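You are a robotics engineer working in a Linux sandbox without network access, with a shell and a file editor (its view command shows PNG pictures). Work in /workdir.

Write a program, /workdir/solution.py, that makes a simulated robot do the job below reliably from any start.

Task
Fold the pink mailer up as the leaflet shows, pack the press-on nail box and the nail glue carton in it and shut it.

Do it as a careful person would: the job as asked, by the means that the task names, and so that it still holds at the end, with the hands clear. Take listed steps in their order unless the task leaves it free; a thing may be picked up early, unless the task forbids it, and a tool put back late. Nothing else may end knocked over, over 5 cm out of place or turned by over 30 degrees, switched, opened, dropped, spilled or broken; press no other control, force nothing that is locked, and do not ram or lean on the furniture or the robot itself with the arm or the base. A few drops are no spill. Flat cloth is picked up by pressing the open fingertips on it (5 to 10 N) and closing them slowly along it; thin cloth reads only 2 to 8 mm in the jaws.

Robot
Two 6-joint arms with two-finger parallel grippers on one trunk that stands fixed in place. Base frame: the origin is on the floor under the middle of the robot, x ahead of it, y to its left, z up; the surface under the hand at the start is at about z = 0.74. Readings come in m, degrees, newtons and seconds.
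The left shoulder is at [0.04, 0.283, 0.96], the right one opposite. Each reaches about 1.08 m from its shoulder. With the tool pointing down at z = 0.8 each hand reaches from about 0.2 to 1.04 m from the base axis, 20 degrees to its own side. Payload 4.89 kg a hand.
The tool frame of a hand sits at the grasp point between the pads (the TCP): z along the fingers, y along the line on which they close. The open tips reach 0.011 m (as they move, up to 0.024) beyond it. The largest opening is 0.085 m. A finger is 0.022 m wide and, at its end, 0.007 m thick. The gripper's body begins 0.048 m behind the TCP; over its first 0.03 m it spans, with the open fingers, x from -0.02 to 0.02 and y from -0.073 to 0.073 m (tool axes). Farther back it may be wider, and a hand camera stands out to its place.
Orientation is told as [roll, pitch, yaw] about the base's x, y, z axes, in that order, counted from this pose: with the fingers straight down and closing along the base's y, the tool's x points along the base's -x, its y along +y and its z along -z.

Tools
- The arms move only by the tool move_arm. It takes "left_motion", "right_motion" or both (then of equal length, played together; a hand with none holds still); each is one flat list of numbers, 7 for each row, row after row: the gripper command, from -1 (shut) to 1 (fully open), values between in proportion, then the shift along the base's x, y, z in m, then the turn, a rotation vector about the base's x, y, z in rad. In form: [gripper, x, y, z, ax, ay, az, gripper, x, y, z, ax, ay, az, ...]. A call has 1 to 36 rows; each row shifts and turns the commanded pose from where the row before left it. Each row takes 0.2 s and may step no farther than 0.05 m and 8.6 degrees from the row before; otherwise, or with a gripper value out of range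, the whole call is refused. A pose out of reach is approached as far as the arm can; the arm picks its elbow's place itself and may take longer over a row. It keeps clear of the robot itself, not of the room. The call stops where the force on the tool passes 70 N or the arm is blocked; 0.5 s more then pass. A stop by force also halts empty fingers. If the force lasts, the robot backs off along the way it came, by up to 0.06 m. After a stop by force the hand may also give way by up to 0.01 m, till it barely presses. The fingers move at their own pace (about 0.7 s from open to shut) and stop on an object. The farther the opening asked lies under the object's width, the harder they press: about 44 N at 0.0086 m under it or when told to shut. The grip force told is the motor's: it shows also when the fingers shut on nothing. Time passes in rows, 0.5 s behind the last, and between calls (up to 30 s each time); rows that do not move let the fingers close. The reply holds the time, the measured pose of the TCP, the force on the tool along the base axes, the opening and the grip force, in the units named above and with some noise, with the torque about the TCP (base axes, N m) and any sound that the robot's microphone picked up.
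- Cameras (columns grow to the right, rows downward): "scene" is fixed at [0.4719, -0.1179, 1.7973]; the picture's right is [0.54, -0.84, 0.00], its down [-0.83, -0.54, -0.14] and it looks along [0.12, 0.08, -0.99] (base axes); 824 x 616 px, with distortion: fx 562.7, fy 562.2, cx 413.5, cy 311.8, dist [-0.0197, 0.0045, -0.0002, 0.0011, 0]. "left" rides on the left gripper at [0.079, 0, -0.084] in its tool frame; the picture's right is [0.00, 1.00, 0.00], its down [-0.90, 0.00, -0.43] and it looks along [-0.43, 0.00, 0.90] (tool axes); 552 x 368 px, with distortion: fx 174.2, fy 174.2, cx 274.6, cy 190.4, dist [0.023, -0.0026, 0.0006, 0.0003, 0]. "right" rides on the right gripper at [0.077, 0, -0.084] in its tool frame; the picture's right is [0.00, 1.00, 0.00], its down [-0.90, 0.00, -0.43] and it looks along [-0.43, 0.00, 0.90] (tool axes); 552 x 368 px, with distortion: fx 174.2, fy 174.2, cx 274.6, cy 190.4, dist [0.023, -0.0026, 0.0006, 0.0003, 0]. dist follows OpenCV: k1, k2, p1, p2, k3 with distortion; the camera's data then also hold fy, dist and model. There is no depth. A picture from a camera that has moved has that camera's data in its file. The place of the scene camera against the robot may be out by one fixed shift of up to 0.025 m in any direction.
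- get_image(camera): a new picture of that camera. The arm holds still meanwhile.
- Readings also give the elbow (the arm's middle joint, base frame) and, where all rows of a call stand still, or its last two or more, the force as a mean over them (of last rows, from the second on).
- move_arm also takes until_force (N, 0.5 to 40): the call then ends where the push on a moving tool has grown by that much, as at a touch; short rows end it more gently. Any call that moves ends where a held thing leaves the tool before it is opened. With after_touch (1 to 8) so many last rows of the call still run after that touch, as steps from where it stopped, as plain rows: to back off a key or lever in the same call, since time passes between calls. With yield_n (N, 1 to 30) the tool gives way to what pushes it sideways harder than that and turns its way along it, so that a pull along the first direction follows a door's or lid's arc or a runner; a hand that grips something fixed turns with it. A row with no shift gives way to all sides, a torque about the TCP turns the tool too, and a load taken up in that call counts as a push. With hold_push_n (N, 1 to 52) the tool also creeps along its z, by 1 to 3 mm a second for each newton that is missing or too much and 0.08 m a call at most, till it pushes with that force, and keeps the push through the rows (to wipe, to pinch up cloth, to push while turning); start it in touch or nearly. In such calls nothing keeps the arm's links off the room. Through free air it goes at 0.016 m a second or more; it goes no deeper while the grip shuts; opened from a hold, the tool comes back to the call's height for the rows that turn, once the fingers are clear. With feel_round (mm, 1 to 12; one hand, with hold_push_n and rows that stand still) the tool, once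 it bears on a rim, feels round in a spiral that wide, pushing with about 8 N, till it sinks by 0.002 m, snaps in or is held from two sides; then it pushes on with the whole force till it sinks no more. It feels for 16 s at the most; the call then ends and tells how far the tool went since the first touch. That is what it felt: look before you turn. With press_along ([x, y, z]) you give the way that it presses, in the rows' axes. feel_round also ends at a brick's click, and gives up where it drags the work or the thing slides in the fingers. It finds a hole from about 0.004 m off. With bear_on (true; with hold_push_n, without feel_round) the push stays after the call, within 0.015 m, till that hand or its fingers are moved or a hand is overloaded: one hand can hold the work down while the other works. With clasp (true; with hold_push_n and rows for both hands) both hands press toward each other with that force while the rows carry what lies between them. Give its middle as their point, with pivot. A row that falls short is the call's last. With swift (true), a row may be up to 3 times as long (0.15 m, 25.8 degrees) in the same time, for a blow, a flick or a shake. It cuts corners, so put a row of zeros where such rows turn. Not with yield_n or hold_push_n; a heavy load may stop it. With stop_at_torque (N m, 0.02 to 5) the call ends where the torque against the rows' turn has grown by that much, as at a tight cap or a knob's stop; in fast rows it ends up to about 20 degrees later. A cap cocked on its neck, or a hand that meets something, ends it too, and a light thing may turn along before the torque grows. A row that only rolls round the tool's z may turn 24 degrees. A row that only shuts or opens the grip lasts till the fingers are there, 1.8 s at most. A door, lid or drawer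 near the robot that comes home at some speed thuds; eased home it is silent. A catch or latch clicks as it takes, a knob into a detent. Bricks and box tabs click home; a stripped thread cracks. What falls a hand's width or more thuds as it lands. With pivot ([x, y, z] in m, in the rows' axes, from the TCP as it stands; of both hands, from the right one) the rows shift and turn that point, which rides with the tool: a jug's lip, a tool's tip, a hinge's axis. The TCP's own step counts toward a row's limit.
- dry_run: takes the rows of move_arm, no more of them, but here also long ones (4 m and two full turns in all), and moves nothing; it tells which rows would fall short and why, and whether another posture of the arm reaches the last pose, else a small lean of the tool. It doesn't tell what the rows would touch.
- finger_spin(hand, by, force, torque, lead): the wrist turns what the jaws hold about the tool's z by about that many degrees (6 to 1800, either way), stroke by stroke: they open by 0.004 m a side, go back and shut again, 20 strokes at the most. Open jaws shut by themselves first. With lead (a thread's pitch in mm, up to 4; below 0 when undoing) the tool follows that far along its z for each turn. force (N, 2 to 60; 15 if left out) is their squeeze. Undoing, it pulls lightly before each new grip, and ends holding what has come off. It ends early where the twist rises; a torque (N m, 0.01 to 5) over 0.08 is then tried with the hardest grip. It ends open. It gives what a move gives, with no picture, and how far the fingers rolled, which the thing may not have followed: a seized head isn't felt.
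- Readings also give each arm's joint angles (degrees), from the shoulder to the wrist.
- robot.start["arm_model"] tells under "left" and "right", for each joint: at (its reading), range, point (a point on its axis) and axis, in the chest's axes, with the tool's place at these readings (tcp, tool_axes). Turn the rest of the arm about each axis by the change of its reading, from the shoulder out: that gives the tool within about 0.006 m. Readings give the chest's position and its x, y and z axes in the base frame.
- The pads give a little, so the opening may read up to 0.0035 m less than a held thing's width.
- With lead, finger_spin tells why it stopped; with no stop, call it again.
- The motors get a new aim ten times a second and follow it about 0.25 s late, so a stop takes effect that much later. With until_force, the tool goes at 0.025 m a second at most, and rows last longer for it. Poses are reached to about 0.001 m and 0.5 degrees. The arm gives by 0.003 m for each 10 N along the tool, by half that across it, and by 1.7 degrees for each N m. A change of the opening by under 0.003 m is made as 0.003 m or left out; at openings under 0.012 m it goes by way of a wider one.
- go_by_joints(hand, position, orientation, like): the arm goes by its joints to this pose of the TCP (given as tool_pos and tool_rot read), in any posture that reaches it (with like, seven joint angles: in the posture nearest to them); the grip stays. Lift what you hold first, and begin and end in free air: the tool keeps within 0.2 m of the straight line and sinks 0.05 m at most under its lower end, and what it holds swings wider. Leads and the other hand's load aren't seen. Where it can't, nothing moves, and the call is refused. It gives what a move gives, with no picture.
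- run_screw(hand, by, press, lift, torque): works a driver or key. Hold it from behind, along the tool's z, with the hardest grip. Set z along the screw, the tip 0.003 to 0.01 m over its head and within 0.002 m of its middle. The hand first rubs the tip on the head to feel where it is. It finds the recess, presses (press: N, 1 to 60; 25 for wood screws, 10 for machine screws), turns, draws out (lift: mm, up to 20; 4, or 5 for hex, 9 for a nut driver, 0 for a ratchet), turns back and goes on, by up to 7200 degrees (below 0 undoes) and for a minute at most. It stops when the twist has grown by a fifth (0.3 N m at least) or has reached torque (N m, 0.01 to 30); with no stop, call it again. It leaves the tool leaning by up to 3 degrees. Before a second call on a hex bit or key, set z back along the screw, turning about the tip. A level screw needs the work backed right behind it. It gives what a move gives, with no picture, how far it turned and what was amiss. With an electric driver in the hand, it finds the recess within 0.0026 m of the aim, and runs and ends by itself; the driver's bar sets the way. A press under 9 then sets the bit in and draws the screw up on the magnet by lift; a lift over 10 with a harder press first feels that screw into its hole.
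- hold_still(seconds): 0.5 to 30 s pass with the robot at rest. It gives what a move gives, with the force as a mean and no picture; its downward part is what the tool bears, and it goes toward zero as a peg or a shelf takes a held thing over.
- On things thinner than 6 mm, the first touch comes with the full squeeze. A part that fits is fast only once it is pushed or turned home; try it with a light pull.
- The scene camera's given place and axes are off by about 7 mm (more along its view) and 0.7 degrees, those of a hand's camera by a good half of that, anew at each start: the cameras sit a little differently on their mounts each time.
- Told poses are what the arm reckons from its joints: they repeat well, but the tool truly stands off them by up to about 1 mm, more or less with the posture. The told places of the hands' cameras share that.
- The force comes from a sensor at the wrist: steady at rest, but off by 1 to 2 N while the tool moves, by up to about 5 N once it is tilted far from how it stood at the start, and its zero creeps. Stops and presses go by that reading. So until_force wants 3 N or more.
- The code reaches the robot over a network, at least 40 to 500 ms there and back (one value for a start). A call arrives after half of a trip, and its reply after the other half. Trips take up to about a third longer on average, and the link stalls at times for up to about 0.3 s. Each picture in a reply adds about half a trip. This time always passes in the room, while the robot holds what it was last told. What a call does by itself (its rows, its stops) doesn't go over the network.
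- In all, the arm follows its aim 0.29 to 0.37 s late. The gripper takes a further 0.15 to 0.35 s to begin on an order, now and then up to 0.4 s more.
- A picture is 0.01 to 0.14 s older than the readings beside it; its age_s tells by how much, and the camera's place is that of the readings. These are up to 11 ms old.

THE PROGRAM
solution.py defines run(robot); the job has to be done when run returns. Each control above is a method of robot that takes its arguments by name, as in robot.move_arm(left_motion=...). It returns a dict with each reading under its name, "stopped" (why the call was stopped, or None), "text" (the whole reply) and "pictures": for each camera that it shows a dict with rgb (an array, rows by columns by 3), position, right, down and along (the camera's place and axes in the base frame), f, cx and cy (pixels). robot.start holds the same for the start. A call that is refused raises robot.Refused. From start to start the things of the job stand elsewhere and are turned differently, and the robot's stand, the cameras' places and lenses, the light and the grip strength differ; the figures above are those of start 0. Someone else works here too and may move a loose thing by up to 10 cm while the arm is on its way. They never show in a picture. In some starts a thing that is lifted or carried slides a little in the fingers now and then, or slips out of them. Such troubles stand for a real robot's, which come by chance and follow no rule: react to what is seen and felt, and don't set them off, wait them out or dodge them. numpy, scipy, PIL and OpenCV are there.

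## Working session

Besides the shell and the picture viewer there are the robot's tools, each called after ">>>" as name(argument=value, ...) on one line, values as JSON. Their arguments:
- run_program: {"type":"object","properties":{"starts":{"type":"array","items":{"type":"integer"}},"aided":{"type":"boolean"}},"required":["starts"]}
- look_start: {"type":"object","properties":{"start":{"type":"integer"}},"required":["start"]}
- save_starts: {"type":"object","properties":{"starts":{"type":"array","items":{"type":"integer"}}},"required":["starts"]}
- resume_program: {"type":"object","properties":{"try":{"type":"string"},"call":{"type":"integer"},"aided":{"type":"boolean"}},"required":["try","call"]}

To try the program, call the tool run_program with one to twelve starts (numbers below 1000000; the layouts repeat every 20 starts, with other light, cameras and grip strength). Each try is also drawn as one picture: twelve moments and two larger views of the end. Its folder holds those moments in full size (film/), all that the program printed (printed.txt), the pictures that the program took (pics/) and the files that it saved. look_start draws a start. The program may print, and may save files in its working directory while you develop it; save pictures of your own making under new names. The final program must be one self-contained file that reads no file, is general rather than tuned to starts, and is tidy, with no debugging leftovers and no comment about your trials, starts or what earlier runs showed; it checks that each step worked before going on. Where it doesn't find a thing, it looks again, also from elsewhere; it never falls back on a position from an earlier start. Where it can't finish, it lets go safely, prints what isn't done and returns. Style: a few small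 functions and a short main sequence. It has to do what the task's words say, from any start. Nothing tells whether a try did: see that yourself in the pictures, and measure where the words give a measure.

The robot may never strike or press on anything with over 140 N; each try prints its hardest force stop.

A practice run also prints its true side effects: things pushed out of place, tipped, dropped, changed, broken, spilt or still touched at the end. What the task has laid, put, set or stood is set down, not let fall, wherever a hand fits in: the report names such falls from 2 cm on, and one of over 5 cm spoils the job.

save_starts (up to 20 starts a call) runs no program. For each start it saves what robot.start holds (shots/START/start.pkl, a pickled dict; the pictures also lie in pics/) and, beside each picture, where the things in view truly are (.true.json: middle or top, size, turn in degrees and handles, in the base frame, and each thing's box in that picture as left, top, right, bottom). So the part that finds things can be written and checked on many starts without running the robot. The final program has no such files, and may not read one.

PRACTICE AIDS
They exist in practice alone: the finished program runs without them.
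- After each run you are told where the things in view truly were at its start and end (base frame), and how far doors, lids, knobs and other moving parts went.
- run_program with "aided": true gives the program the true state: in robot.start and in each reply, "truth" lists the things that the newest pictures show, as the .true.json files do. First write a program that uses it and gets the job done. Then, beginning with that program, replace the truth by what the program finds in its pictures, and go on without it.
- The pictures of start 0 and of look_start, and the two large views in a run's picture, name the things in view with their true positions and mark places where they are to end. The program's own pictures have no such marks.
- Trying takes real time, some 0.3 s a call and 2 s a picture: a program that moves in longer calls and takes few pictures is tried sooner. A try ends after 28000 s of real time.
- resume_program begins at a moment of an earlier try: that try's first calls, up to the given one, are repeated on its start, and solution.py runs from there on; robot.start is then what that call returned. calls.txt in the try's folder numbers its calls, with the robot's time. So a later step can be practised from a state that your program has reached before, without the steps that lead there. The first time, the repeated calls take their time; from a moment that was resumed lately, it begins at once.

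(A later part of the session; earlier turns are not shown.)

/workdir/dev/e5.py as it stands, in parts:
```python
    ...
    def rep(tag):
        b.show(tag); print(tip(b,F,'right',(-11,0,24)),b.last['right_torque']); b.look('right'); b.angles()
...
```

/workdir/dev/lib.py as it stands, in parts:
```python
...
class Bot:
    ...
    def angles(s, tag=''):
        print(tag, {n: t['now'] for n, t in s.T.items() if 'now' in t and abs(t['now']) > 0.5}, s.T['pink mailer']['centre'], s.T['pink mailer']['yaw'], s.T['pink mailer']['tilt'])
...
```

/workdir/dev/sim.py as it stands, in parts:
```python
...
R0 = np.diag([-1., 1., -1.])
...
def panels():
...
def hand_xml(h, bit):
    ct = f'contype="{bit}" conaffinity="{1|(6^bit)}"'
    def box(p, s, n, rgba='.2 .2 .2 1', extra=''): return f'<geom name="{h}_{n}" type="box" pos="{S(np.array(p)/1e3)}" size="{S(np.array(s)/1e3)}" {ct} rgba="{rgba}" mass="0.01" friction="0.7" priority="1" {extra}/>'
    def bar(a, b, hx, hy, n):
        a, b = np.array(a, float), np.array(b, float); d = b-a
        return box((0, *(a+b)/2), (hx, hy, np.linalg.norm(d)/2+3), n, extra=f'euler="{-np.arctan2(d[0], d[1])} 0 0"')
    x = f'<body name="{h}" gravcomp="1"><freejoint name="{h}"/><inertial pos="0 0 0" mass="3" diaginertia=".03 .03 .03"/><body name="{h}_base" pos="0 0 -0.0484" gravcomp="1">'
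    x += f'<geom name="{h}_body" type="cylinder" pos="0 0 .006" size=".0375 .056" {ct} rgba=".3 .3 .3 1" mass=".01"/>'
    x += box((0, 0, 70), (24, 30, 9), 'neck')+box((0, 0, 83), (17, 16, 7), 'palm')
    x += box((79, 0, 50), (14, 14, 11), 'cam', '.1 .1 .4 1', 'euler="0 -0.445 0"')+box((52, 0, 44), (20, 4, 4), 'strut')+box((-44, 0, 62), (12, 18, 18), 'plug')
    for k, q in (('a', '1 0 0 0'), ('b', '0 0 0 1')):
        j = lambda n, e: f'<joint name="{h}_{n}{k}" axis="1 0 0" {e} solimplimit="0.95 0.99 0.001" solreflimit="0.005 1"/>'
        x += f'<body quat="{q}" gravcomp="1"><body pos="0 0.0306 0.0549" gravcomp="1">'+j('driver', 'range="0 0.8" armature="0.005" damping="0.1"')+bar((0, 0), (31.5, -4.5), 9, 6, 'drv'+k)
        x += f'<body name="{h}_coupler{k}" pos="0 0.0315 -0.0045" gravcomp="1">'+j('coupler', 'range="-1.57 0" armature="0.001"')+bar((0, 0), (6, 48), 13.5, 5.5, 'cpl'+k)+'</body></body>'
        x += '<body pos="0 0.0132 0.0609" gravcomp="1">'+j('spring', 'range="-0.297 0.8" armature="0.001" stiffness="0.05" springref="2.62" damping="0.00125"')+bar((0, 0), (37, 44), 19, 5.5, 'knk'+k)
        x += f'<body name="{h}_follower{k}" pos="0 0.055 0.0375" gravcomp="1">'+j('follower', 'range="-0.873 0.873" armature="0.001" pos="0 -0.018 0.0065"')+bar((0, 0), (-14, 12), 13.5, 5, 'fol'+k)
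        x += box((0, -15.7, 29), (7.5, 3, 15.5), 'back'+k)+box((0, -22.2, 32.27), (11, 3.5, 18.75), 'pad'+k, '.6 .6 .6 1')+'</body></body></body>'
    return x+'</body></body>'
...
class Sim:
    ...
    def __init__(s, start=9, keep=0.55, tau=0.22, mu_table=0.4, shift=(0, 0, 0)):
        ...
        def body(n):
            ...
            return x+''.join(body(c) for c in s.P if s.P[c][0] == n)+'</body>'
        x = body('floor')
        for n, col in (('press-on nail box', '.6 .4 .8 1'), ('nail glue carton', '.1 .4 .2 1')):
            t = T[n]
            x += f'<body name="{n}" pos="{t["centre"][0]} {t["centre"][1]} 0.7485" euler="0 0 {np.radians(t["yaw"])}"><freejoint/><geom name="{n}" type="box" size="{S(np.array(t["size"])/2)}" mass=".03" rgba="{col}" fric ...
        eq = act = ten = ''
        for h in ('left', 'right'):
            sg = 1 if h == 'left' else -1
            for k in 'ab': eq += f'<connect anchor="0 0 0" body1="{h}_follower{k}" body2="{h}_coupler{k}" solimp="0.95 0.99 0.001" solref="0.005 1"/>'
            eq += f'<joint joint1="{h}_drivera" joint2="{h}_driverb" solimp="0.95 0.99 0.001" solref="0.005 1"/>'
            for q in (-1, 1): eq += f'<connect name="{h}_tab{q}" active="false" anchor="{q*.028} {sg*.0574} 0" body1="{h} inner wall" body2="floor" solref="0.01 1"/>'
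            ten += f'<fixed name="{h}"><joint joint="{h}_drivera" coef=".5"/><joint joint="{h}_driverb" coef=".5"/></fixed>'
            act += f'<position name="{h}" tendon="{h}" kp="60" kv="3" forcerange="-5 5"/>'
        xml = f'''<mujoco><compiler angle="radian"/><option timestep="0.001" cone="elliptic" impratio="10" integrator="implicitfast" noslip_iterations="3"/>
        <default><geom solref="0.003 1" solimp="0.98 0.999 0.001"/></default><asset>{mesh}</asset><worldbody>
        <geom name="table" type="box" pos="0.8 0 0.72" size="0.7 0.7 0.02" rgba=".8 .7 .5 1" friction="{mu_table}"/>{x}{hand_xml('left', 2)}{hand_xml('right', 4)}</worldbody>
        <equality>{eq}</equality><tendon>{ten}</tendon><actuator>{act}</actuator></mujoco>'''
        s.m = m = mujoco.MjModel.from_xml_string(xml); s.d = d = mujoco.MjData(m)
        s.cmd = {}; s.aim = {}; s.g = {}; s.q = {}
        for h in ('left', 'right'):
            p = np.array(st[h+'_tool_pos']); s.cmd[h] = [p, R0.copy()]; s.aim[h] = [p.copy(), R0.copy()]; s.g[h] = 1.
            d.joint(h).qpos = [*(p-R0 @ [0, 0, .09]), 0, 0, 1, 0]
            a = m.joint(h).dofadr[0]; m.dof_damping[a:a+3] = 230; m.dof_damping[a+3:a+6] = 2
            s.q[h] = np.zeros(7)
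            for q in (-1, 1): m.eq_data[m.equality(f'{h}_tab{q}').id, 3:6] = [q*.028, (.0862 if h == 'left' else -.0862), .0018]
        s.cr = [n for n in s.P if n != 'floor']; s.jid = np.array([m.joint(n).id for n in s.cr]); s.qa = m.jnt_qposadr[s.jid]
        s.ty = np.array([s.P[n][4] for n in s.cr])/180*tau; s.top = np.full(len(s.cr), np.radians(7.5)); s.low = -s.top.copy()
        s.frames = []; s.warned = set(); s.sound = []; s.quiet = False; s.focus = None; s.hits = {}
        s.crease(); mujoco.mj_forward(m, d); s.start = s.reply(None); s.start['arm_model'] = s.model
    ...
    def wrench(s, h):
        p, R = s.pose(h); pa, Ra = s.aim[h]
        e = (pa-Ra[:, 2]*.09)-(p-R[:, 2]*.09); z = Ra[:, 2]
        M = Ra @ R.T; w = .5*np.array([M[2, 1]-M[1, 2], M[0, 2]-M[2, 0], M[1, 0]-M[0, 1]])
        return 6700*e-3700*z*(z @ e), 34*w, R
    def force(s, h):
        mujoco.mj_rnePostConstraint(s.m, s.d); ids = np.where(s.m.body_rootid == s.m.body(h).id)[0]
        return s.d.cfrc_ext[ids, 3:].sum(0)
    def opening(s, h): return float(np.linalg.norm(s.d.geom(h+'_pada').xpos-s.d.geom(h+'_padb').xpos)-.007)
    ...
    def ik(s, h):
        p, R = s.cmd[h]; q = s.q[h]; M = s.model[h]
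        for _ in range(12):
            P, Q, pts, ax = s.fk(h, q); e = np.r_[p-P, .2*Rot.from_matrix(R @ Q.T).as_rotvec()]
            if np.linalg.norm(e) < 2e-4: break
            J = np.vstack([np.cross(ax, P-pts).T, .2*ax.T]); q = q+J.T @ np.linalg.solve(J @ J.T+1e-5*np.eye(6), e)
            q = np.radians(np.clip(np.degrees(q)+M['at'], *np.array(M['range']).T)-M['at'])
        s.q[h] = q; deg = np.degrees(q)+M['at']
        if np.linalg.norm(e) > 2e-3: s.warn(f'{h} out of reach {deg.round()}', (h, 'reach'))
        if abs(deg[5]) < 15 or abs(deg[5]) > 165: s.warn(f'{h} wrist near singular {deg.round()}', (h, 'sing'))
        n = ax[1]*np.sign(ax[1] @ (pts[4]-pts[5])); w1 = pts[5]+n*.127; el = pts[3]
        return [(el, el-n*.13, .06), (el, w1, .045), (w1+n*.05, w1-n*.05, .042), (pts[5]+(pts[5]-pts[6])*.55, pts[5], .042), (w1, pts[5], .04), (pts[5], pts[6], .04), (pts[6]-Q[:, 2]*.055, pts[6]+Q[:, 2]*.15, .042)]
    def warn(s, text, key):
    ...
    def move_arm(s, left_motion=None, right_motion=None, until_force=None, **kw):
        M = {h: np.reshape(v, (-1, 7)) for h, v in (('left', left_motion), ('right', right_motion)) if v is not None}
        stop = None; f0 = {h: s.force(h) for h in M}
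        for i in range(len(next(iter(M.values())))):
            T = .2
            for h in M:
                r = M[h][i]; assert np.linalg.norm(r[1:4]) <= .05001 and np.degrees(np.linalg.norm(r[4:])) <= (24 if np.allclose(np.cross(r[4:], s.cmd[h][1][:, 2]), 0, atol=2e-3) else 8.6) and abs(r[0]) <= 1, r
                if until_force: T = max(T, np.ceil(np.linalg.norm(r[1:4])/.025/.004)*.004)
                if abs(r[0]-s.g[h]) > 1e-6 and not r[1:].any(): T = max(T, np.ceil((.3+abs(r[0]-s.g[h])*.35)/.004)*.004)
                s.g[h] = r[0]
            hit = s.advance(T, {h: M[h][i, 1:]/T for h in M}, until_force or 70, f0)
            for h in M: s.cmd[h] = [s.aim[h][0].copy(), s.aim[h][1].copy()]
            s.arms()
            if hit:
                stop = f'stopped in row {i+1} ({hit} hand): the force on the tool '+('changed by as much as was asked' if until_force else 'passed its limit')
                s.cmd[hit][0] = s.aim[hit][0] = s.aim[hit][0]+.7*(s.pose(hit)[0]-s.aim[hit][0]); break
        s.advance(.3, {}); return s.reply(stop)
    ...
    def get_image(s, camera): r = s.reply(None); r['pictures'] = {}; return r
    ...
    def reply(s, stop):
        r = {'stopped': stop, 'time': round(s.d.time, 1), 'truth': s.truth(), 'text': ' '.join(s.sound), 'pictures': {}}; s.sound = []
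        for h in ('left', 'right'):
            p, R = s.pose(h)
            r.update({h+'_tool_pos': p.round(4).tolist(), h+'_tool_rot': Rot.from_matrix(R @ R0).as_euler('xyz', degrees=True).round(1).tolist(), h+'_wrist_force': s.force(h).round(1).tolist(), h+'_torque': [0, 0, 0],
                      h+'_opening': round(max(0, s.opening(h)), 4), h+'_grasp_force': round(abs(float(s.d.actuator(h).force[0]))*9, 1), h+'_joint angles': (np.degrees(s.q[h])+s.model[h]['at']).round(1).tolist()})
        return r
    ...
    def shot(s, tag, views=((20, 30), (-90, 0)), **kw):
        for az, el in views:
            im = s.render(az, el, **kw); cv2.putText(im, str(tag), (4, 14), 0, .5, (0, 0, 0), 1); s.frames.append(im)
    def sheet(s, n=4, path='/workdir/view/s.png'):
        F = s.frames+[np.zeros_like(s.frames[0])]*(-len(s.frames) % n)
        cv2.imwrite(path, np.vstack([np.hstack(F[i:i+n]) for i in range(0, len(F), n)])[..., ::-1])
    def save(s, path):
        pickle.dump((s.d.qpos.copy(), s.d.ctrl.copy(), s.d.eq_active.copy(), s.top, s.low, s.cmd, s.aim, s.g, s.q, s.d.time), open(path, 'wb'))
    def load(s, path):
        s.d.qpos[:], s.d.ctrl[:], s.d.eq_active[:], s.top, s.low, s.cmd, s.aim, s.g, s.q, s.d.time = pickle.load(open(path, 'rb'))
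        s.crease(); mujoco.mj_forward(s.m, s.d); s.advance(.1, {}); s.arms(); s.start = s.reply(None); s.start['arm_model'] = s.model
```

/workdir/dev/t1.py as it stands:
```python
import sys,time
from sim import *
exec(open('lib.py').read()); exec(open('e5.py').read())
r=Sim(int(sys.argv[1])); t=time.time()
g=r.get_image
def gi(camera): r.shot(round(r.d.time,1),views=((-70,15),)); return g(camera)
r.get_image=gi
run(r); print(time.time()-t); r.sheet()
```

View /workdir/view/leaf.png

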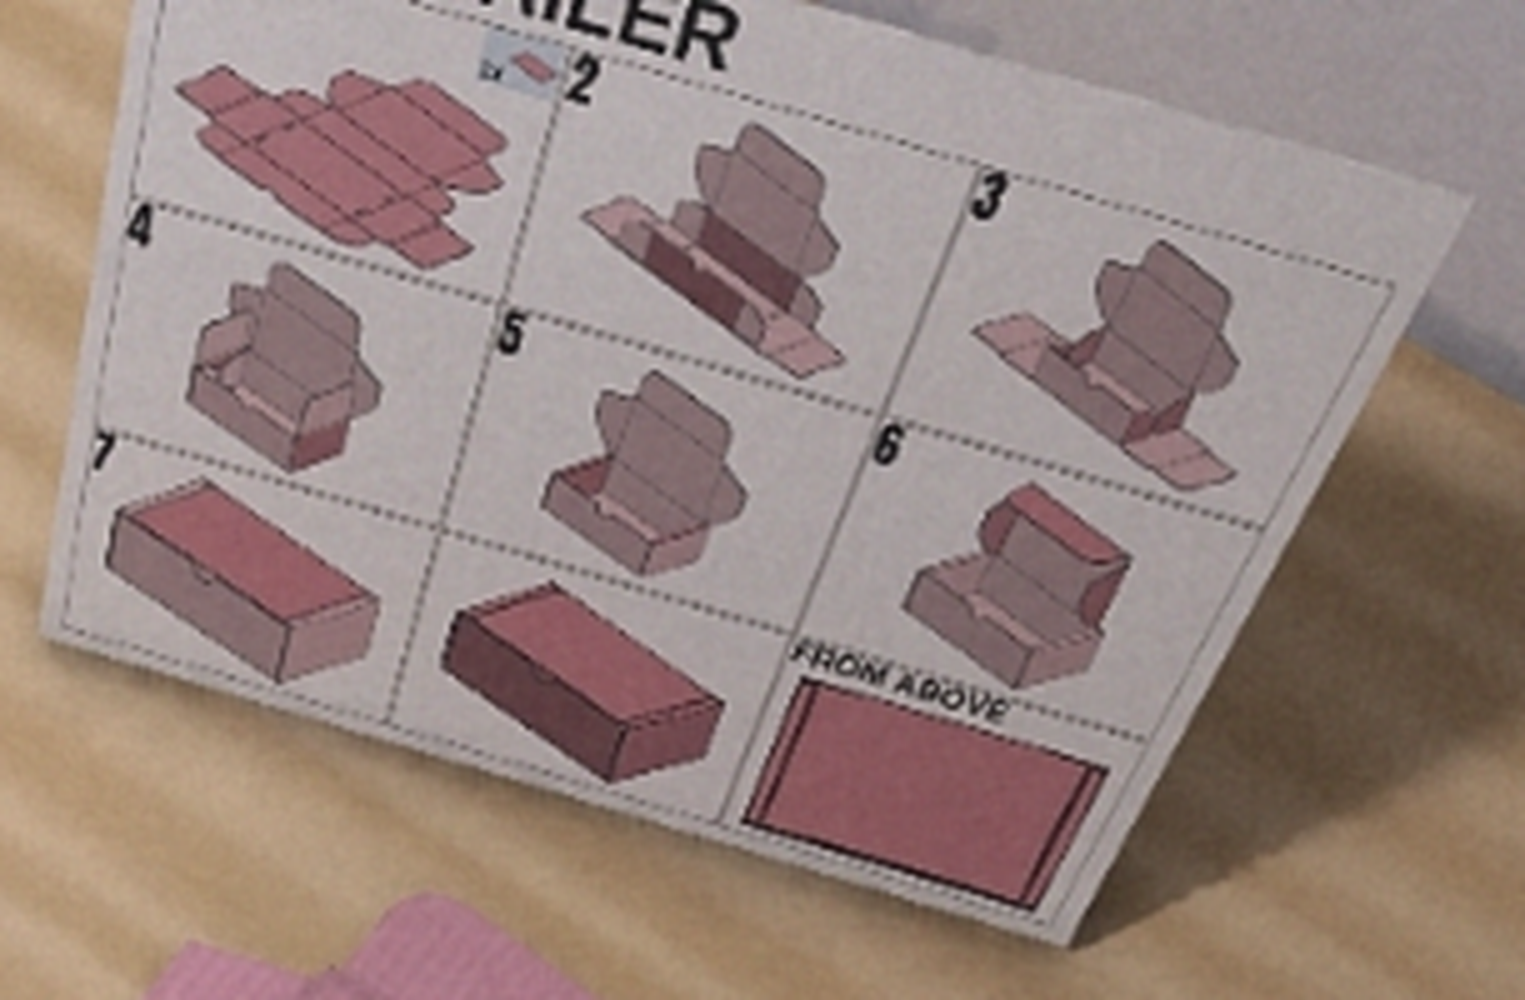

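View /workdir/view/blank.png

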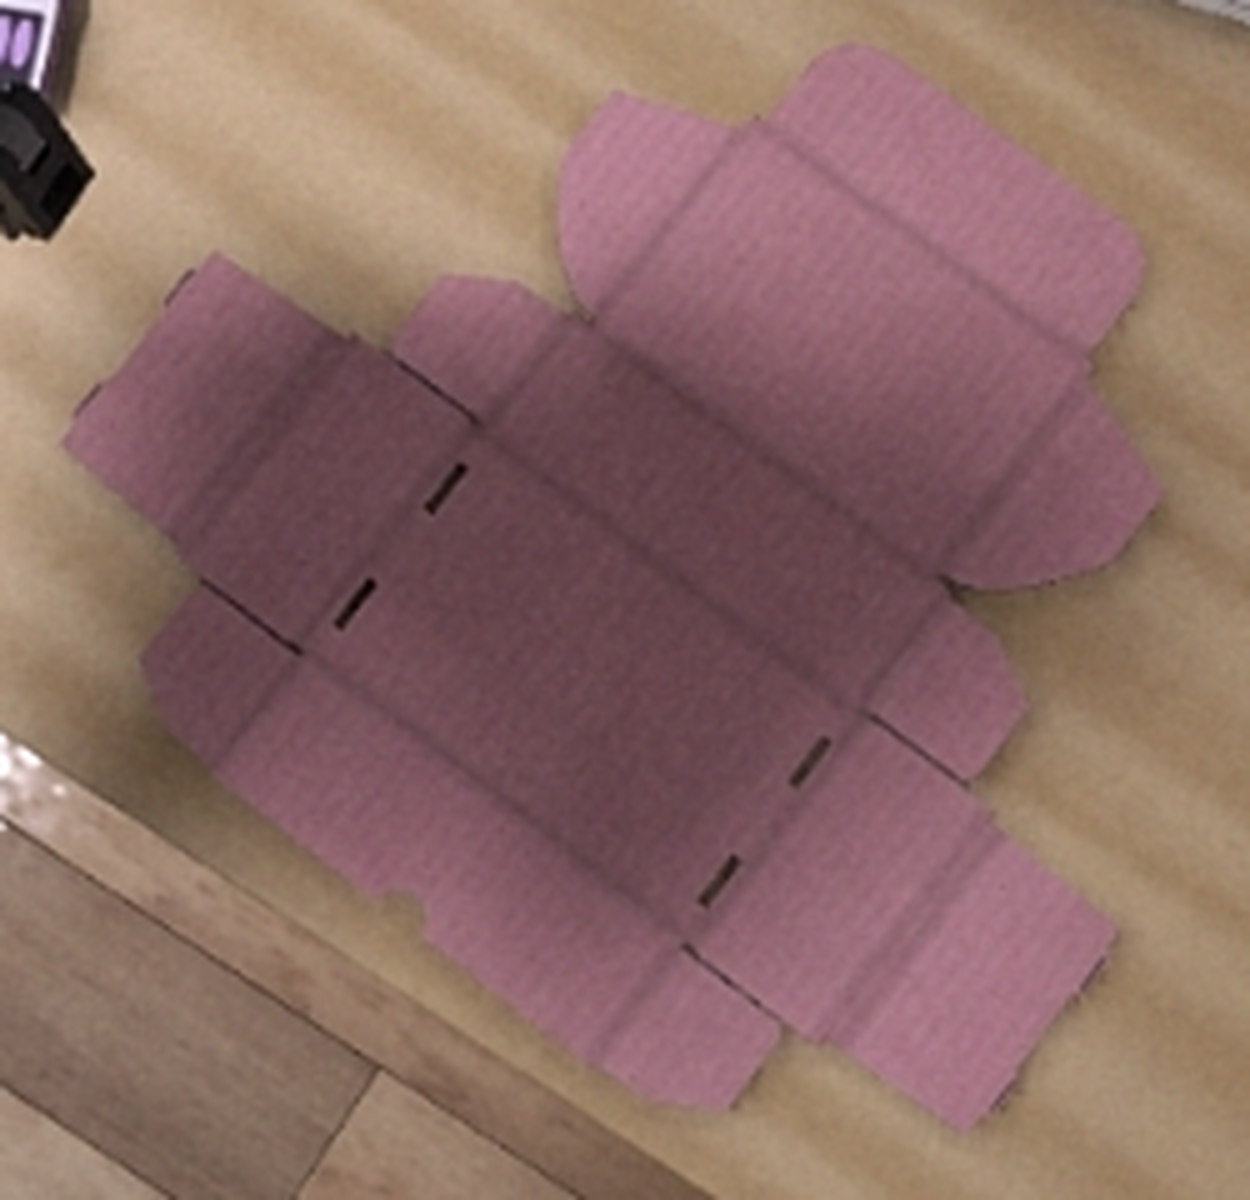

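View /workdir/view/s.png

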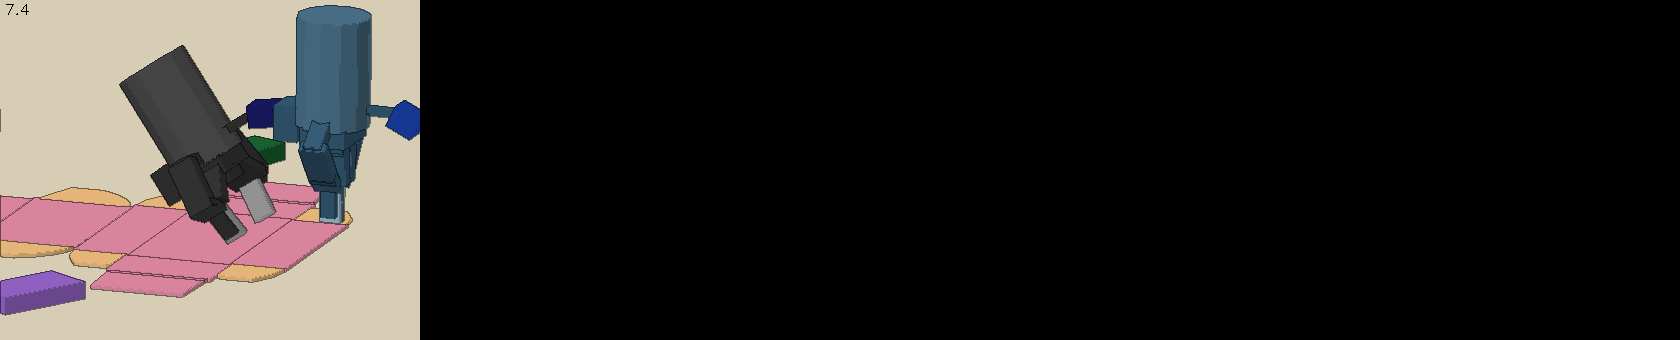

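View /workdir/runs/011_start9/film.png

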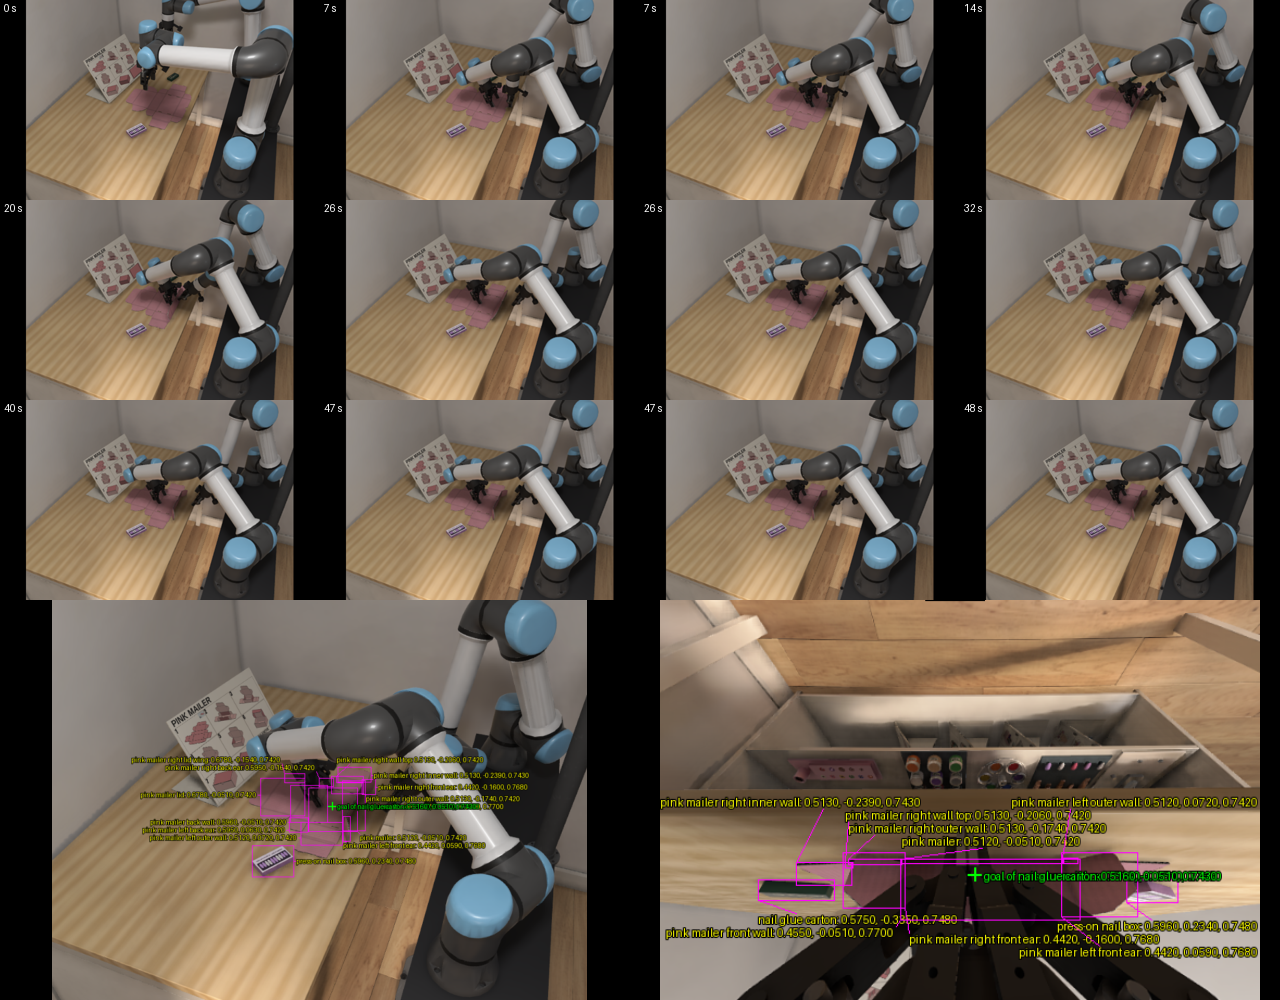

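```bash
cd /workdir/dev; cat > lay.py <<'E'
import json,numpy as np,cv2
from sim import panels
def R(a): a=np.radians(a); return np.array([[np.cos(a),-np.sin(a)],[np.sin(a),np.cos(a)]])
P=panels(); ims=[]
for s in range(20):
    T={}
    for c in ('scene','left','right'):
        for t in json.load(open(f'/workdir/shots/{s}/pics/000_{c}.true.json'))['things']: T[t['name']]=t
    m=T['pink mailer']; c=np.array(m['centre'][:2])*1e3; yaw=m['yaw']+90
    im=np.full((230,330,3),255,np.uint8)
    def dr(p,col,fill=False):
        q=np.c_[165-p[:,1]/3.2,260-(p[:,0]-100)/3.6*1.125].round().astype(np.int32)
        (cv2.fillPoly(im,[q],col) if fill else cv2.polylines(im,[q],True,col,1))
    for n,v in P.items(): dr(np.array(v[3])@R(yaw).T+c,(200,170,250),True)
    for n,v in P.items(): dr(np.array(v[3])+c,(0,0,0))
    o=[]
    for n,col in (('press-on nail box',(200,60,150)),('nail glue carton',(0,120,0)),('leaflet',(120,120,120))):
        if n not in T: continue
        t=T[n]; h=np.array(t['size'][:2])*500; p=np.array([(-1,-1),(1,-1),(1,1),(-1,1)])*h@R(t['yaw']).T+np.array(t['centre'][:2])*1e3; dr(p,col,n!='leaflet'); o.append((np.array(t['centre'][:2])*1e3-c).round().tolist())
    print(s,c,round(yaw),o,sorted(n for n in T if 'mailer' not in n and 'nail' not in n))
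    cv2.putText(im,str(s),(3,14),0,.5,(0,0,0)); ims.append(cv2.copyMakeBorder(im,0,1,0,1,0))
cv2.imwrite('../view/a.png',np.vstack([np.hstack(ims[i:i+5]) for i in range(0,20,5)]))
E
python3 lay.py
```

```text
0 [596. -43.] -5 [[80.0, 355.0], [80.0, -368.0]] []
1 [506. -13.] -32 [[27.0, 274.0], [67.0, -364.0], [411.0, -152.0]] ['leaflet']
2 [451. -50.] -2 [[79.0, 384.0], [68.0, -288.0], [417.0, 15.0]] ['leaflet']
3 [555. -53.] -1 [[77.0, 339.0], [51.0, -303.0], [385.0, 156.0]] ['leaflet']
4 [ 514. -122.] 49 [[70.0, 383.0], [42.0, -256.0]] []
5 [499.  55.] 14 [[46.0, 305.0], [80.0, -370.0], [410.0, -73.0]] ['leaflet']
6 [426. -22.] 4 [[68.0, 366.0], [25.0, -323.0]] []
7 [392. -58.] -24 [[76.0, 358.0], [68.0, -284.0], [432.0, -10.0]] ['leaflet']
8 [513.  84.] -13 [[75.0, 315.0], [23.0, -396.0]] []
9 [503. -50.] 0 [[93.0, 284.0], [72.0, -285.0]] []
10 [534. -61.] -22 [[101.0, 332.0], [36.0, -313.0]] []
11 [421.  66.] -46 [[67.0, 319.0], [52.0, -304.0], [392.0, 57.0]] ['leaflet']
12 [540.  89.] 15 [[67.0, 354.0], [67.0, -375.0]] []
13 [558. -10.] 17 [[16.0, 350.0], [79.0, -335.0]] []
14 [563.  69.] -19 [[77.0, 290.0], [67.0, -290.0]] []
15 [538. -10.] 9 [[107.0, 318.0], [2.0, -291.0]] []
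16 [445.  19.] -6 [[62.0, 351.0], [76.0, -242.0]] []
17 [610.  26.] -21 [[33.0, 358.0], [58.0, -290.0]] []
18 [454. -39.] 32 [[65.0, 320.0], [55.0, -375.0], [392.0, -158.0]] ['leaflet']
19 [ 512. -145.] -12 [[31.0, 439.0], [66.0, -221.0]] []
```

View /workdir/view/a.png

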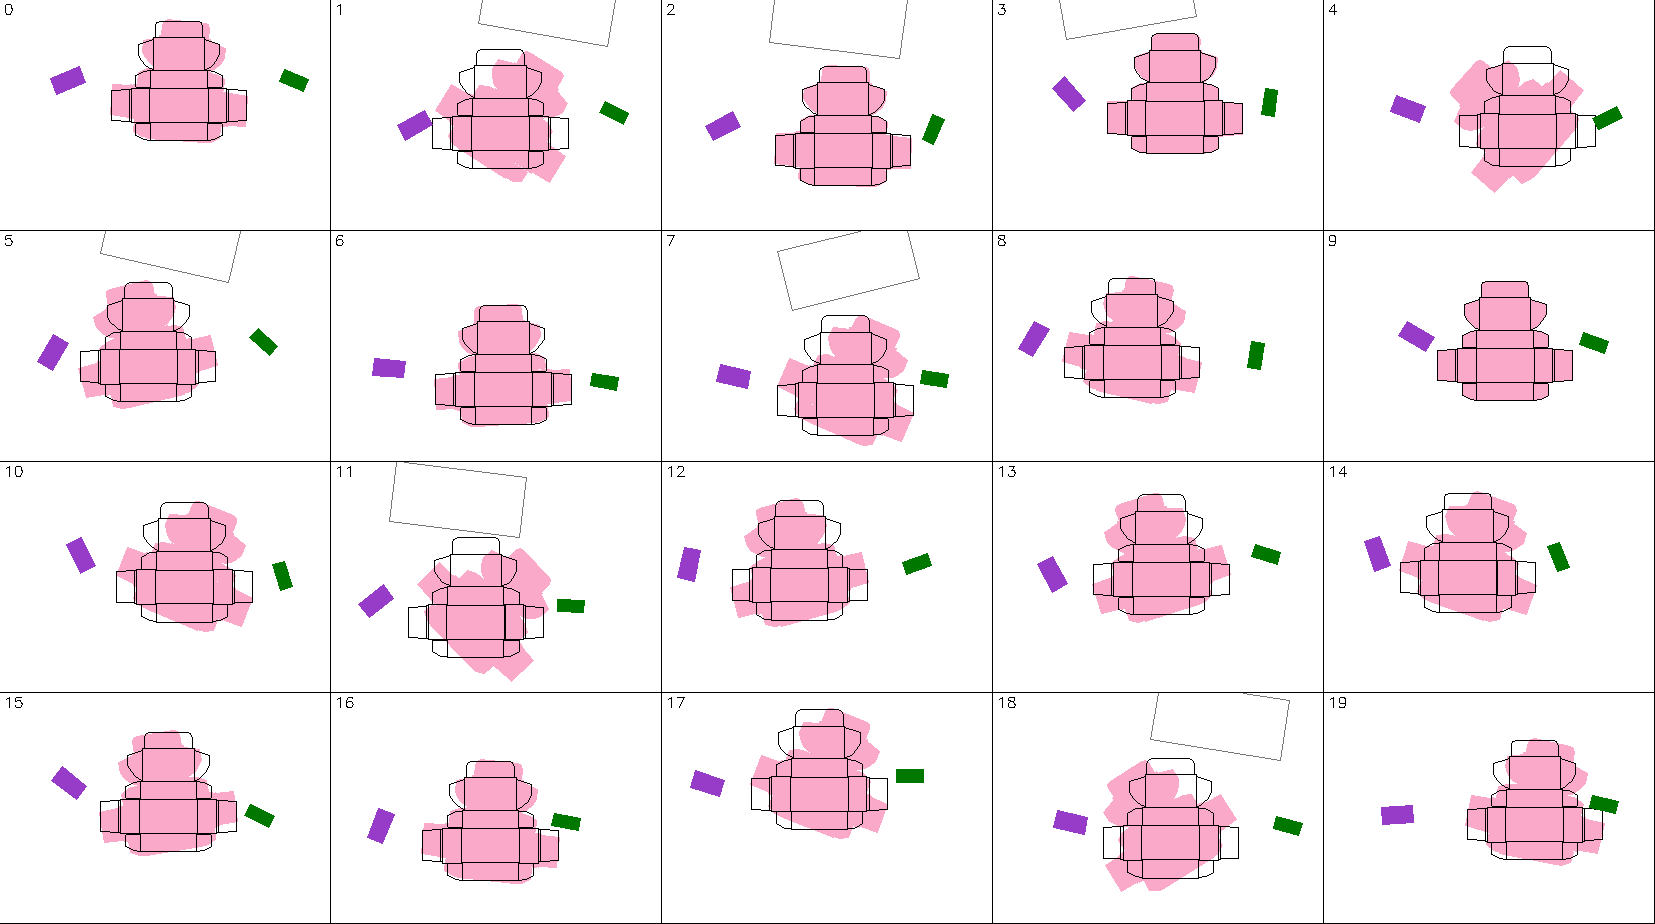

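```bash
cd /workdir/dev; python3 - <<'E'
s=open('sim.py').read()
s=s.replace("+box((-44, 0, 62), (12, 18, 18), 'plug')","")
s=s.replace("""        e = (pa-Ra[:, 2]*.09)-(p-R[:, 2]*.09); z = Ra[:, 2]
""","""        f = 2700*((pa-Ra[:, 2]*.02)-(p-R[:, 2]*.02)); z = R[:, 2]*.07
""")
s=s.replace("return 6700*e-3700*z*(z @ e), 34*w, R","return f, 34*w+np.array([z[1]*f[2]-z[2]*f[1], z[2]*f[0]-z[0]*f[2], z[0]*f[1]-z[1]*f[0]]), R")
s=s.replace("""        mujoco.mj_rnePostConstraint(s.m, s.d); ids = np.where(s.m.body_rootid == s.m.body(h).id)[0]
        return s.d.cfrc_ext[ids, 3:].sum(0)""","""        return -s.wrench(h)[0]""")
s=s.replace("(pts[6]-Q[:, 2]*.055, pts[6]+Q[:, 2]*.15, .042)","(pts[6]-Q[:, 2]*.03, P-Q[:, 2]*.17, .04)")
open('sim.py','w').write(s)
E
python3 t1.py 9; python3 -c "
import pickle;print(pickle.load(open('/workdir/shots/9/start.pkl','rb'))['arm_model']['left'])"; grep -h -A8 '"pink mailer"' ../shots/*/pics/000_scene.true.json | head -0; python3 - <<'E'
import json
for s in range(20):
    T={t['name']:t for c in ('scene','left','right') for t in json.load(open(f'/workdir/shots/{s}/pics/000_{c}.true.json'))['things']}
    print(T['pink mailer']['centre'][2],T['pink mailer']['size'],T['press-on nail box']['size'],T['nail glue carton']['size'],end=' | ')
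E
```

```text
 t 4.9 2 l: e [-0.9, 0.0, 2.5] F [-2.5, -0.1, 6.6] o 0.0835 r: e [-0.1, 0.0, 0.2] F [-0.2, 0.0, 0.5] o 0
48 t 8.1 3 l: e [0.4, 0.0, 1.2] F [1.2, -0.0, 3.1] o 0.083 r: e [0.0, 0.0, -0.0] F [-0.0, 0.0, -0.0] o 0
[-85.6 -25.   41.6] [0, 0, 0]
 {} [0.5117, -0.0499, 0.7415] -89.9 0
3.2283501625061035
{'at': [9.81, 1.0, 0.0, 100.03, 101.0, 90.0, 9.83], 'range': [[-170.0, 170.0], [-95.0, 112.0], [0.0, 0.0], [2.0, 164.0], [-66.0, 273.0], [-170.0, 170.0], [-175.0, 175.0]], 'point': [[0.06, 0.42, 0.0], [0.0365, 0.284, 0.0], [0.0365, 0.284, 0.0], [0.0661, 0.4118, 0.4249], [0.4453, 0.3463, 0.3499], [0.4236, 0.2212, 0.3499], [0.5221, 0.2041, 0.2499]], 'axis': [[0.0, 0.0, -1.0], [0.1703, 0.9854, 0.0], [0.0, 0.0, 0.0], [0.1703, 0.9854, 0.0], [-0.1703, -0.9854, 0.0], [0.9854, -0.1703, -0.0006], [0.0006, -0.0001, 1.0]], 'slides': [False, False, False, False, False, False, False], 'tcp': [0.522, 0.2041, 0.1078], 'tool_axes': [[-1.0, -0.0004, 0.0006], [-0.0004, 1.0, 0.0001], [-0.0006, 0.0001, -1.0]]}
0.741 [0.186, 0.108, 0.003] [0.1, 0.054, 0.017] [0.085, 0.04, 0.017] | 0.741 [0.186, 0.108, 0.003] [0.1, 0.054, 0.017] [0.085, 0.04, 0.017] | 0.741 [0.186, 0.108, 0.003] [0.1, 0.054, 0.017] [0.085, 0.04, 0.017] | 0.741 [0.186, 0.108, 0.003] [0.1, 0.054, 0.017] [0.085, 0.04, 0.017] | 0.741 [0.186, 0.108, 0.003] [0.1, 0.054, 0.017] [0.085, 0.04, 0.017] | 0.741 [0.186, 0.108, 0.003] [0.1, 0.054, 0.017] [0.085, 0.04, 0.017] | 0.741 [0.186, 0.108, 0.003] [0.1, 0.054, 0.017] [0.085, 0.04, 0.017] | 0.741 [0.186, 0.108, 0.003] [0.1, 0.054, 0.017] [0.085, 0.04, 0.017] | 0.741 [0.186, 0.108, 0.003] [0.1, 0.054, 0.017] [0.085, 0.04, 0.017] | 0.741 [0.186, 0.108, 0.003] [0.1, 0.054, 0.017] [0.085, 0.04, 0.017] | 0.741 [0.186, 0.108, 0.003] [0.1, 0.054, 0.017] [0.085, 0.04, 0.017] | 0.741 [0.186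, 0.108, 0.003] [0.1, 0.054, 0.017] [0.085, 0.04, 0.017] | 0.741 [0.186, 0.108, 0.003] [0.1, 0.054, 0.017] [0.085, 0.04, 0.017] | 0.741 [0.186, 0.108, 0.003] [0.1, 0.054, 0.017] [0.085, 0.04, 0.017] | 0.741 [0.186, 0.108, 0.003] [0.1, 0.054, 0.017] [0.085, 0.04, 0.017] | 0.741 [0.186, 0.108, 0.003] [0.1, 0.054, 0.017] [0.085, 0.04, 0.017] | 0.741 [0.186, 0.108, 0.003] [0.1, 0.054, 0.017] [0.085, 0.04, 0.017] | 0.741 [0.186, 0.108, 0.003] [0.1, 0.054, 0.017] [0.085, 0.04, 0.017] | 0.741 [0.186, 0.108, 0.003] [0.1, 0.054, 0.017] [0.085, 0.04, 0.017] | 0.741 [0.186, 0.108, 0.003] [0.1, 0.054, 0.017] [0.085, 0.04, 0.017] | 
```

```bash
cd /workdir/dev; python3 - <<'E'
s=open('sim.py').read()
s=s.replace("""            eq += f'<joint joint1="{h}_drivera\"""","""            for k in 'ab': eq += f'<joint joint1="{h}_coupler{k}" solimp="0.99 0.999 0.001" solref="0.003 1"/>'
            eq += f'<joint joint1="{h}_drivera\"""")
s=s.replace('body2="{h}_coupler{k}" solimp="0.95 0.99 0.001" solref="0.005 1"','body2="{h}_coupler{k}" solimp="0.99 0.999 0.001" solref="0.003 1"')
open('sim.py','w').write(s)
E
python3 t1.py 9
```

```text
 t 4.9 2 l: e [2.0, 0.1, 17.6] F [5.6, 0.3, 47.4] o 0.0846 r: e [-0.1, 0.0, 0.2] F [-0.2, 0.0, 0.5] o 0
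48 t 8.1 3 l: e [2.2, 0.2, 17.4] F [6.1, 0.6, 46.9] o 0.085 r: e [-6.1, -0.1, 4.6] F [-15.7, -0.2, 12.6] o 0
[-91.9 -25.1  46. ] [0, 0, 0]
 {'front wall': 50.6} [0.503, -0.0501, 0.7415] -90.0 0
90 t 9.6 3 l: e [2.1, 0.2, 17.4] F [5.9, 0.6, 47.0] o 0.085 r: e [-1.7, 0.0, 1.5] F [-4.7, -0.0, 3.9] o 0
[-52.2 -25.   46.5] [0, 0, 0]
 {'front wall': 94.3} [0.503, -0.0501, 0.7415] -90.0 0
free t 11.1 4 l: e [1.9, 0.2, 17.5] F [5.4, 0.6, 47.0] o 0.085 r: e [-0.1, 0.0, 0.0] F [-0.1, 0.0, -0.0] o 0
[-130.1  -25.    25. ] [0, 0, 0]
 {'front wall': 47.4} [0.5027, -0.0501, 0.7415] -90.0 0
   [sim 12.7] contact front wall / left_knka 7.0 N
   [sim 12.7] contact front wall / left_knkb 18.9 N
108 t 13.4 5 l: e [1.7, 0.2, 17.5] F [4.9, 0.5, 47.0] o 0.085 r: e [-2.2, 0.0, -0.5] F [-5.8, 0.0, -1.1] o 0
[-38.8 -25.   42.2] [0, 0, 0]
 {'front wall': 113.2} [0.5025, -0.0501, 0.7415] -89.9 0
free t 15.1 5 l: e [1.5, 0.2, 17.5] F [4.4, 0.5, 46.9] o 0.085 r: e [-0.1, 0.0, 0.0] F [-0.1, -0.0, -0.0] o 0
[-130.1  -25.    25. ] [0, 0, 0]
 {'front wall': 58.0} [0.5023, -0.0501, 0.7415] -89.9 0
135 t 19.9 6 l: e [0.0, 0.1, 8.7] F [0.3, 0.3, 23.2] o 0.0846 r: e [-2.9, 0.0, 2.2] F [-7.8, 0.0, 6.1] o 0
[-24.2 -25.   34. ] [0, 0, 0]
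 {'front wall': 132.5, 'left front ear': -2.9, 'right front ear': -2.9} [0.5051, -0.0503, 0.7415] -89.9 0
free t 22.0 7 l: e [0.0, 0.2, 8.6] F [0.1, 0.5, 23.0] o 0.0847 r: e [-0.1, 0.0, 0.0] F [-0.1, -0.0, -0.0] o 0
[-130.1  -25.    25. ] [0, 0, 0]
 {'front wall': 69.0} [0.505, -0.0503, 0.7415] -89.9 0
165 t 25.3 8 l: e [2.8, 0.1, 8.5] F [7.4, 0.3, 23.0] o 0.0849 r: e [-12.5, -0.2, 16.1] F [-33.2, -0.6, 43.6] o 0
[-16.9 -25.2  29.4] [0, 0, 0]
 {'front wall': 140.8, 'left front ear': -7.0, 'right front ear': -6.8} [0.508, -0.0504, 0.7415] -89.9 0
free t 28.0 9 l: e [2.3, 0.2, 8.5] F [6.0, 0.5, 22.9] o 0.085 r: e [-0.1, 0.0, 0.0] F [-0.1, -0.0, -0.0] o 0
[-130.1  -25.    25. ] [0, 0, 0]
 {'front wall': 73.2} [0.5081, -0.0504, 0.7415] -89.8 0
wait t 29.0 9 l: e [2.1, 0.2, 8.5] F [5.6, 0.5, 22.9] o 0.085 r: e [0.0, 0.0, 0.0] F [-0.0, -0.0, -0.0] o 0
[-130.  -25.   25.] [0, 0, 0]
 {'front wall': 73.2} [0.5079, -0.0505, 0.7415] -89.8 0
9.104102611541748
```

```bash
cd /workdir/dev; cat > core.py <<'E'
import numpy as np, cv2
from scipy.spatial.transform import Rotation as Rot

HANDS = {1: 'left', -1: 'right'}
DOWN = np.diag([-1., 1., -1.])


def sin(a): return np.sin(np.radians(a))
def cos(a): return np.cos(np.radians(a))
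def turn(axes, *angles): return Rot.from_euler(axes, angles if len(axes) > 1 else angles[0], degrees=True).as_matrix()


def pose(u, w, z, out=0, back=0, spin=0, gap=0, x=0, y=0):
    """A hand's pose on the mailer, by the middle of its fingertips or a point (x, y) beside it."""
    R = turn('zxy', spin, -out, back) @ DOWN
    reach = np.sqrt(57.5**2-(gap/2-5.7)**2)-33.2
    return np.array([u, w, z])-R @ [x, y, reach], R, gap


class Arms:
    def __init__(self, robot):
        self.robot, self.reading = robot, robot.start
        self.aim = {s: (*self.measured(s), 85.) for s in HANDS}
        self.origin, self.axes = np.zeros(3), np.eye(3)
        self.T = {}; self.note(robot.start)

    def note(self, rep):
        for t in rep.get('truth', []) or []: self.T[t['name'].replace('pink mailer ', '')] = t

    def get(self, side, name): return np.array(self.reading[f'{HANDS[side]}_{name}'])

    def measured(self, side): return self.get(side, 'tool_pos')*1000, turn('xyz', *self.get(side, 'tool_rot')) @ DOWN

    def place(self, side, p):
        M = np.diag([1, side, 1])
        return self.origin+self.axes @ M @ p[0], self.axes @ M @ p[1] @ M, p[2]

    def go(self, paths, step=45., **options):
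        """Moves each named hand through its list of poses, in which w counts toward that hand's side."""
        rows = {s: [] for s in paths}
        for i in range(max(map(len, paths.values()))):
            legs = {}
            for s, path in paths.items():
                (p0, R0, _), (p, R, gap) = self.aim[s], self.place(s, path[min(i, len(path)-1)])
                legs[s] = np.r_[(p-p0)/1000, Rot.from_matrix(R @ R0.T).as_rotvec()]
                self.aim[s] = p, R, gap
            n = int(max(max(np.linalg.norm(d[:3])*1000/step, np.linalg.norm(d[3:])/0.148) for d in legs.values())-1e-6)+1
            for s, d in legs.items():
                rows[s] += [[self.aim[s][2]/42.5-1, *d/n]]*n
        for i in range(0, len(rows[s]), 36):
            self.reading = self.robot.move_arm(**{HANDS[s]+'_motion': np.ravel(r[i:i+36]).tolist() for s, r in rows.items()}, **options)
            if self.reading['stopped']:
                if 'as was asked' not in self.reading['stopped']: print('STOP', self.reading['stopped'][:90])
                for s in paths:
                    self.aim[s] = (*self.measured(s), self.aim[s][2])
                return False
        return True

    # ---- development helpers
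    def truth_frame(self):
        m = self.T['pink mailer']; self.origin = np.array([m['centre'][0]*1000, m['centre'][1]*1000, 740.]); self.axes = turn('z', m['yaw']+90)

    def report(self, tag, cam='scene', views=None, **kw):
        if hasattr(self.robot, 'shot'): self.robot.shot(tag, **({'views': views} if views else {}), **kw)
        if cam: self.note(self.robot.get_image(camera=cam))
        m = self.T['pink mailer']; d = self.axes.T @ (np.array(m['centre'])*1000-self.origin)
        short = lambda n: ''.join(w[0] for w in n.split()).upper()
        txt = self.reading.get('text', ''); snd = 'CLICK' if 'click' in txt else ''
        print(f"{tag} t{self.reading['time']}", snd, *[f"{HANDS[s][0]}F{self.get(s,'wrist_force').round(0).astype(int).tolist()}o{self.get(s,'opening')*1000:.1f}".replace(' ','') for s in HANDS],
              f"box {d[0]:.0f},{d[1]:.0f},{d[2]:.0f} y{m['yaw']+90:.1f} t{m['tilt']} |", *([f"{short(n)}{t['now']:.0f}" for n, t in self.T.items() if abs(t.get('now', 0)) > 2] if cam else []))
E
cat > steps.py <<'E'


def pin(u, w, depth, back=0, out=0, spin=0, gap=85):
    """Way down onto the card, and the press; depth is how far the aim lies under the card's face."""
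    z = 3+11*abs(sin(back or out))
    at = lambda h: pose(u, w, z+h, out, back, spin, gap)
    return [at(45), at(5)], [at(-depth*k/4) for k in range(5)]


def raise_front(a):
    w = 25
    def at(angle, over, r=58.5, lean=0):
        return pose(-54-r*cos(angle)-1.5*sin(angle)+over, w, r*sin(angle)-1, back=-lean, x=-11)
    down, press = pin(-36, -w, 17, back=30)
    a.go({1: down, -1: [pose(-130, w, 50), pose(-130, w, 4)]})
    a.go({1: press, -1: [pose(-130, w, -1)]})
    a.go({-1: [at(0, 0), at(0, 5), at(0, 10)]+[at(t, 10) for t in (5, 10, 15, 20, 25)]+[at(32, 9), at(40, 8, 58, 6), at(48, 7, 56, 12),
               at(55, 6, 52, 20), at(65, 5, 48, 28), at(75, 5, 46, 34), at(90, 5, 45, 38)]})
    a.report('F90', None)
    down2, press = pin(36, -w, 14, back=20)
    a.go({-1: [at(60, 0, 45, 38), at(30, 0, 45, 38)]}, step=20)
    a.go({1: [down[1], pose(-10, -w, 45, back=25, gap=85), down2[1]]+press})
    a.go({-1: [at(t, 3, 45, 35) for t in (45, 60, 75, 90, 105, 120, 130, 135, 135)]})
    a.report('F135', None)
    a.go({-1: [at(110, 0, 47, 35), at(80, 0, 50, 35), at(50, 0, 55, 35), pose(-110, 60, 90, back=-20)]}, step=30)


def raise_back(a):
    def at(angle, w, r=176, out=0, **k):
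        return pose(54+r*cos(angle), w, r*sin(angle)-1, out=out, spin=-90, x=-11, **k)
    a.go({-1: [pose(-60, 200, 110), pose(120, 220, 90, spin=-60), at(0, 84), ][:2]+[pose(230, 96, 50, spin=-90), pose(230, 96, 4, spin=-90), at(0, 83)]})
    a.report('Bready', None)
    a.go({-1: [at(0, 76), at(0, 70)]+[at(t, 70) for t in (1, 3, 6, 10, 15, 22, 30, 38, 46, 54)]})
    a.report('B54', None)
    a.go({-1: [at(40, 70), at(27, 70), at(27, 90)]})
    a.report('Bfree')


def bend_back(a):
    def at(angle, r=185):
        return pose(54+r*cos(angle)+9*sin(angle), 50, r*sin(angle)-9*cos(angle), out=45, spin=-90)
    a.go({-1: [pose(235, 110, 60, out=45, spin=-90), at(14)],
          1: [pose(20, 10, 70, back=10, gap=85), pose(-25, 90, 60, out=50), pose(-28, 72, 14, out=50)]})
    a.go({1: [pose(-28, 72, z, out=50) for z in (8, 4, 0, -3)]})
    a.report('pin3', None)
    a.go({-1: [at(t) for t in range(22, 135, 8)]+[at(134)]})
    a.report('B135', None, views=((20, 30), (-90, 0), (0, 0), (0, 89)))
    a.go({-1: [at(t) for t in range(122, 55, -12)]+[pose(150, 150, 170, out=30, spin=-90)]})
    a.report('Bfree')
E
cat > t2.py <<'E'
import sys,time
from sim import Sim
exec(open('core.py').read()); exec(open('steps.py').read())
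r=Sim(9); a=Arms(r); a.truth_frame(); t=time.time()
raise_front(a); raise_back(a); bend_back(a)
r.save('/tmp/s1.pk'); print(time.time()-t); r.sheet()
E
python3 t2.py
```

```text
F90 t7.3  lF[4,0,46]o85.0 rF[-5,0,4]o0.0 box 0,0,2 y0.0 t0 |
F135 t12.6  lF[0,1,38]o84.7 rF[-11,0,6]o0.0 box 0,0,2 y0.0 t0 |
Bready t18.2  lF[0,1,38]o85.0 rF[0,-2,3]o0.0 box 0,0,2 y0.0 t0 |
B54 t20.9  lF[0,2,38]o85.0 rF[-1,-9,-4]o0.0 box 0,0,2 y0.0 t0 |
Bfree t21.8  lF[0,2,38]o85.0 rF[0,0,0]o0.0 box 1,-0,2 y0.8 t0 | FW70 BW22
pin3 t26.2  lF[0,2,28]o0.0 rF[0,0,0]o0.0 box 1,-0,2 y0.8 t0 |
   [sim 28.8] contact left lid wing / left_neck 0.8 N
   [sim 29.0] contact left lid wing / left_cplb 5.5 N
B135 t29.7  lF[-2,-2,27]o0.0 rF[2,2,2]o0.0 box 1,-0,2 y0.8 t0 |
   [sim 30.5] contact right_fola / tuck flap 0.6 N
Bfree t31.8  lF[-1,-2,28]o0.0 rF[0,0,0]o0.0 box -8,-2,2 y-1.2 t0 | FW70 BW57 L13 LLW-21
7.902173042297363
```

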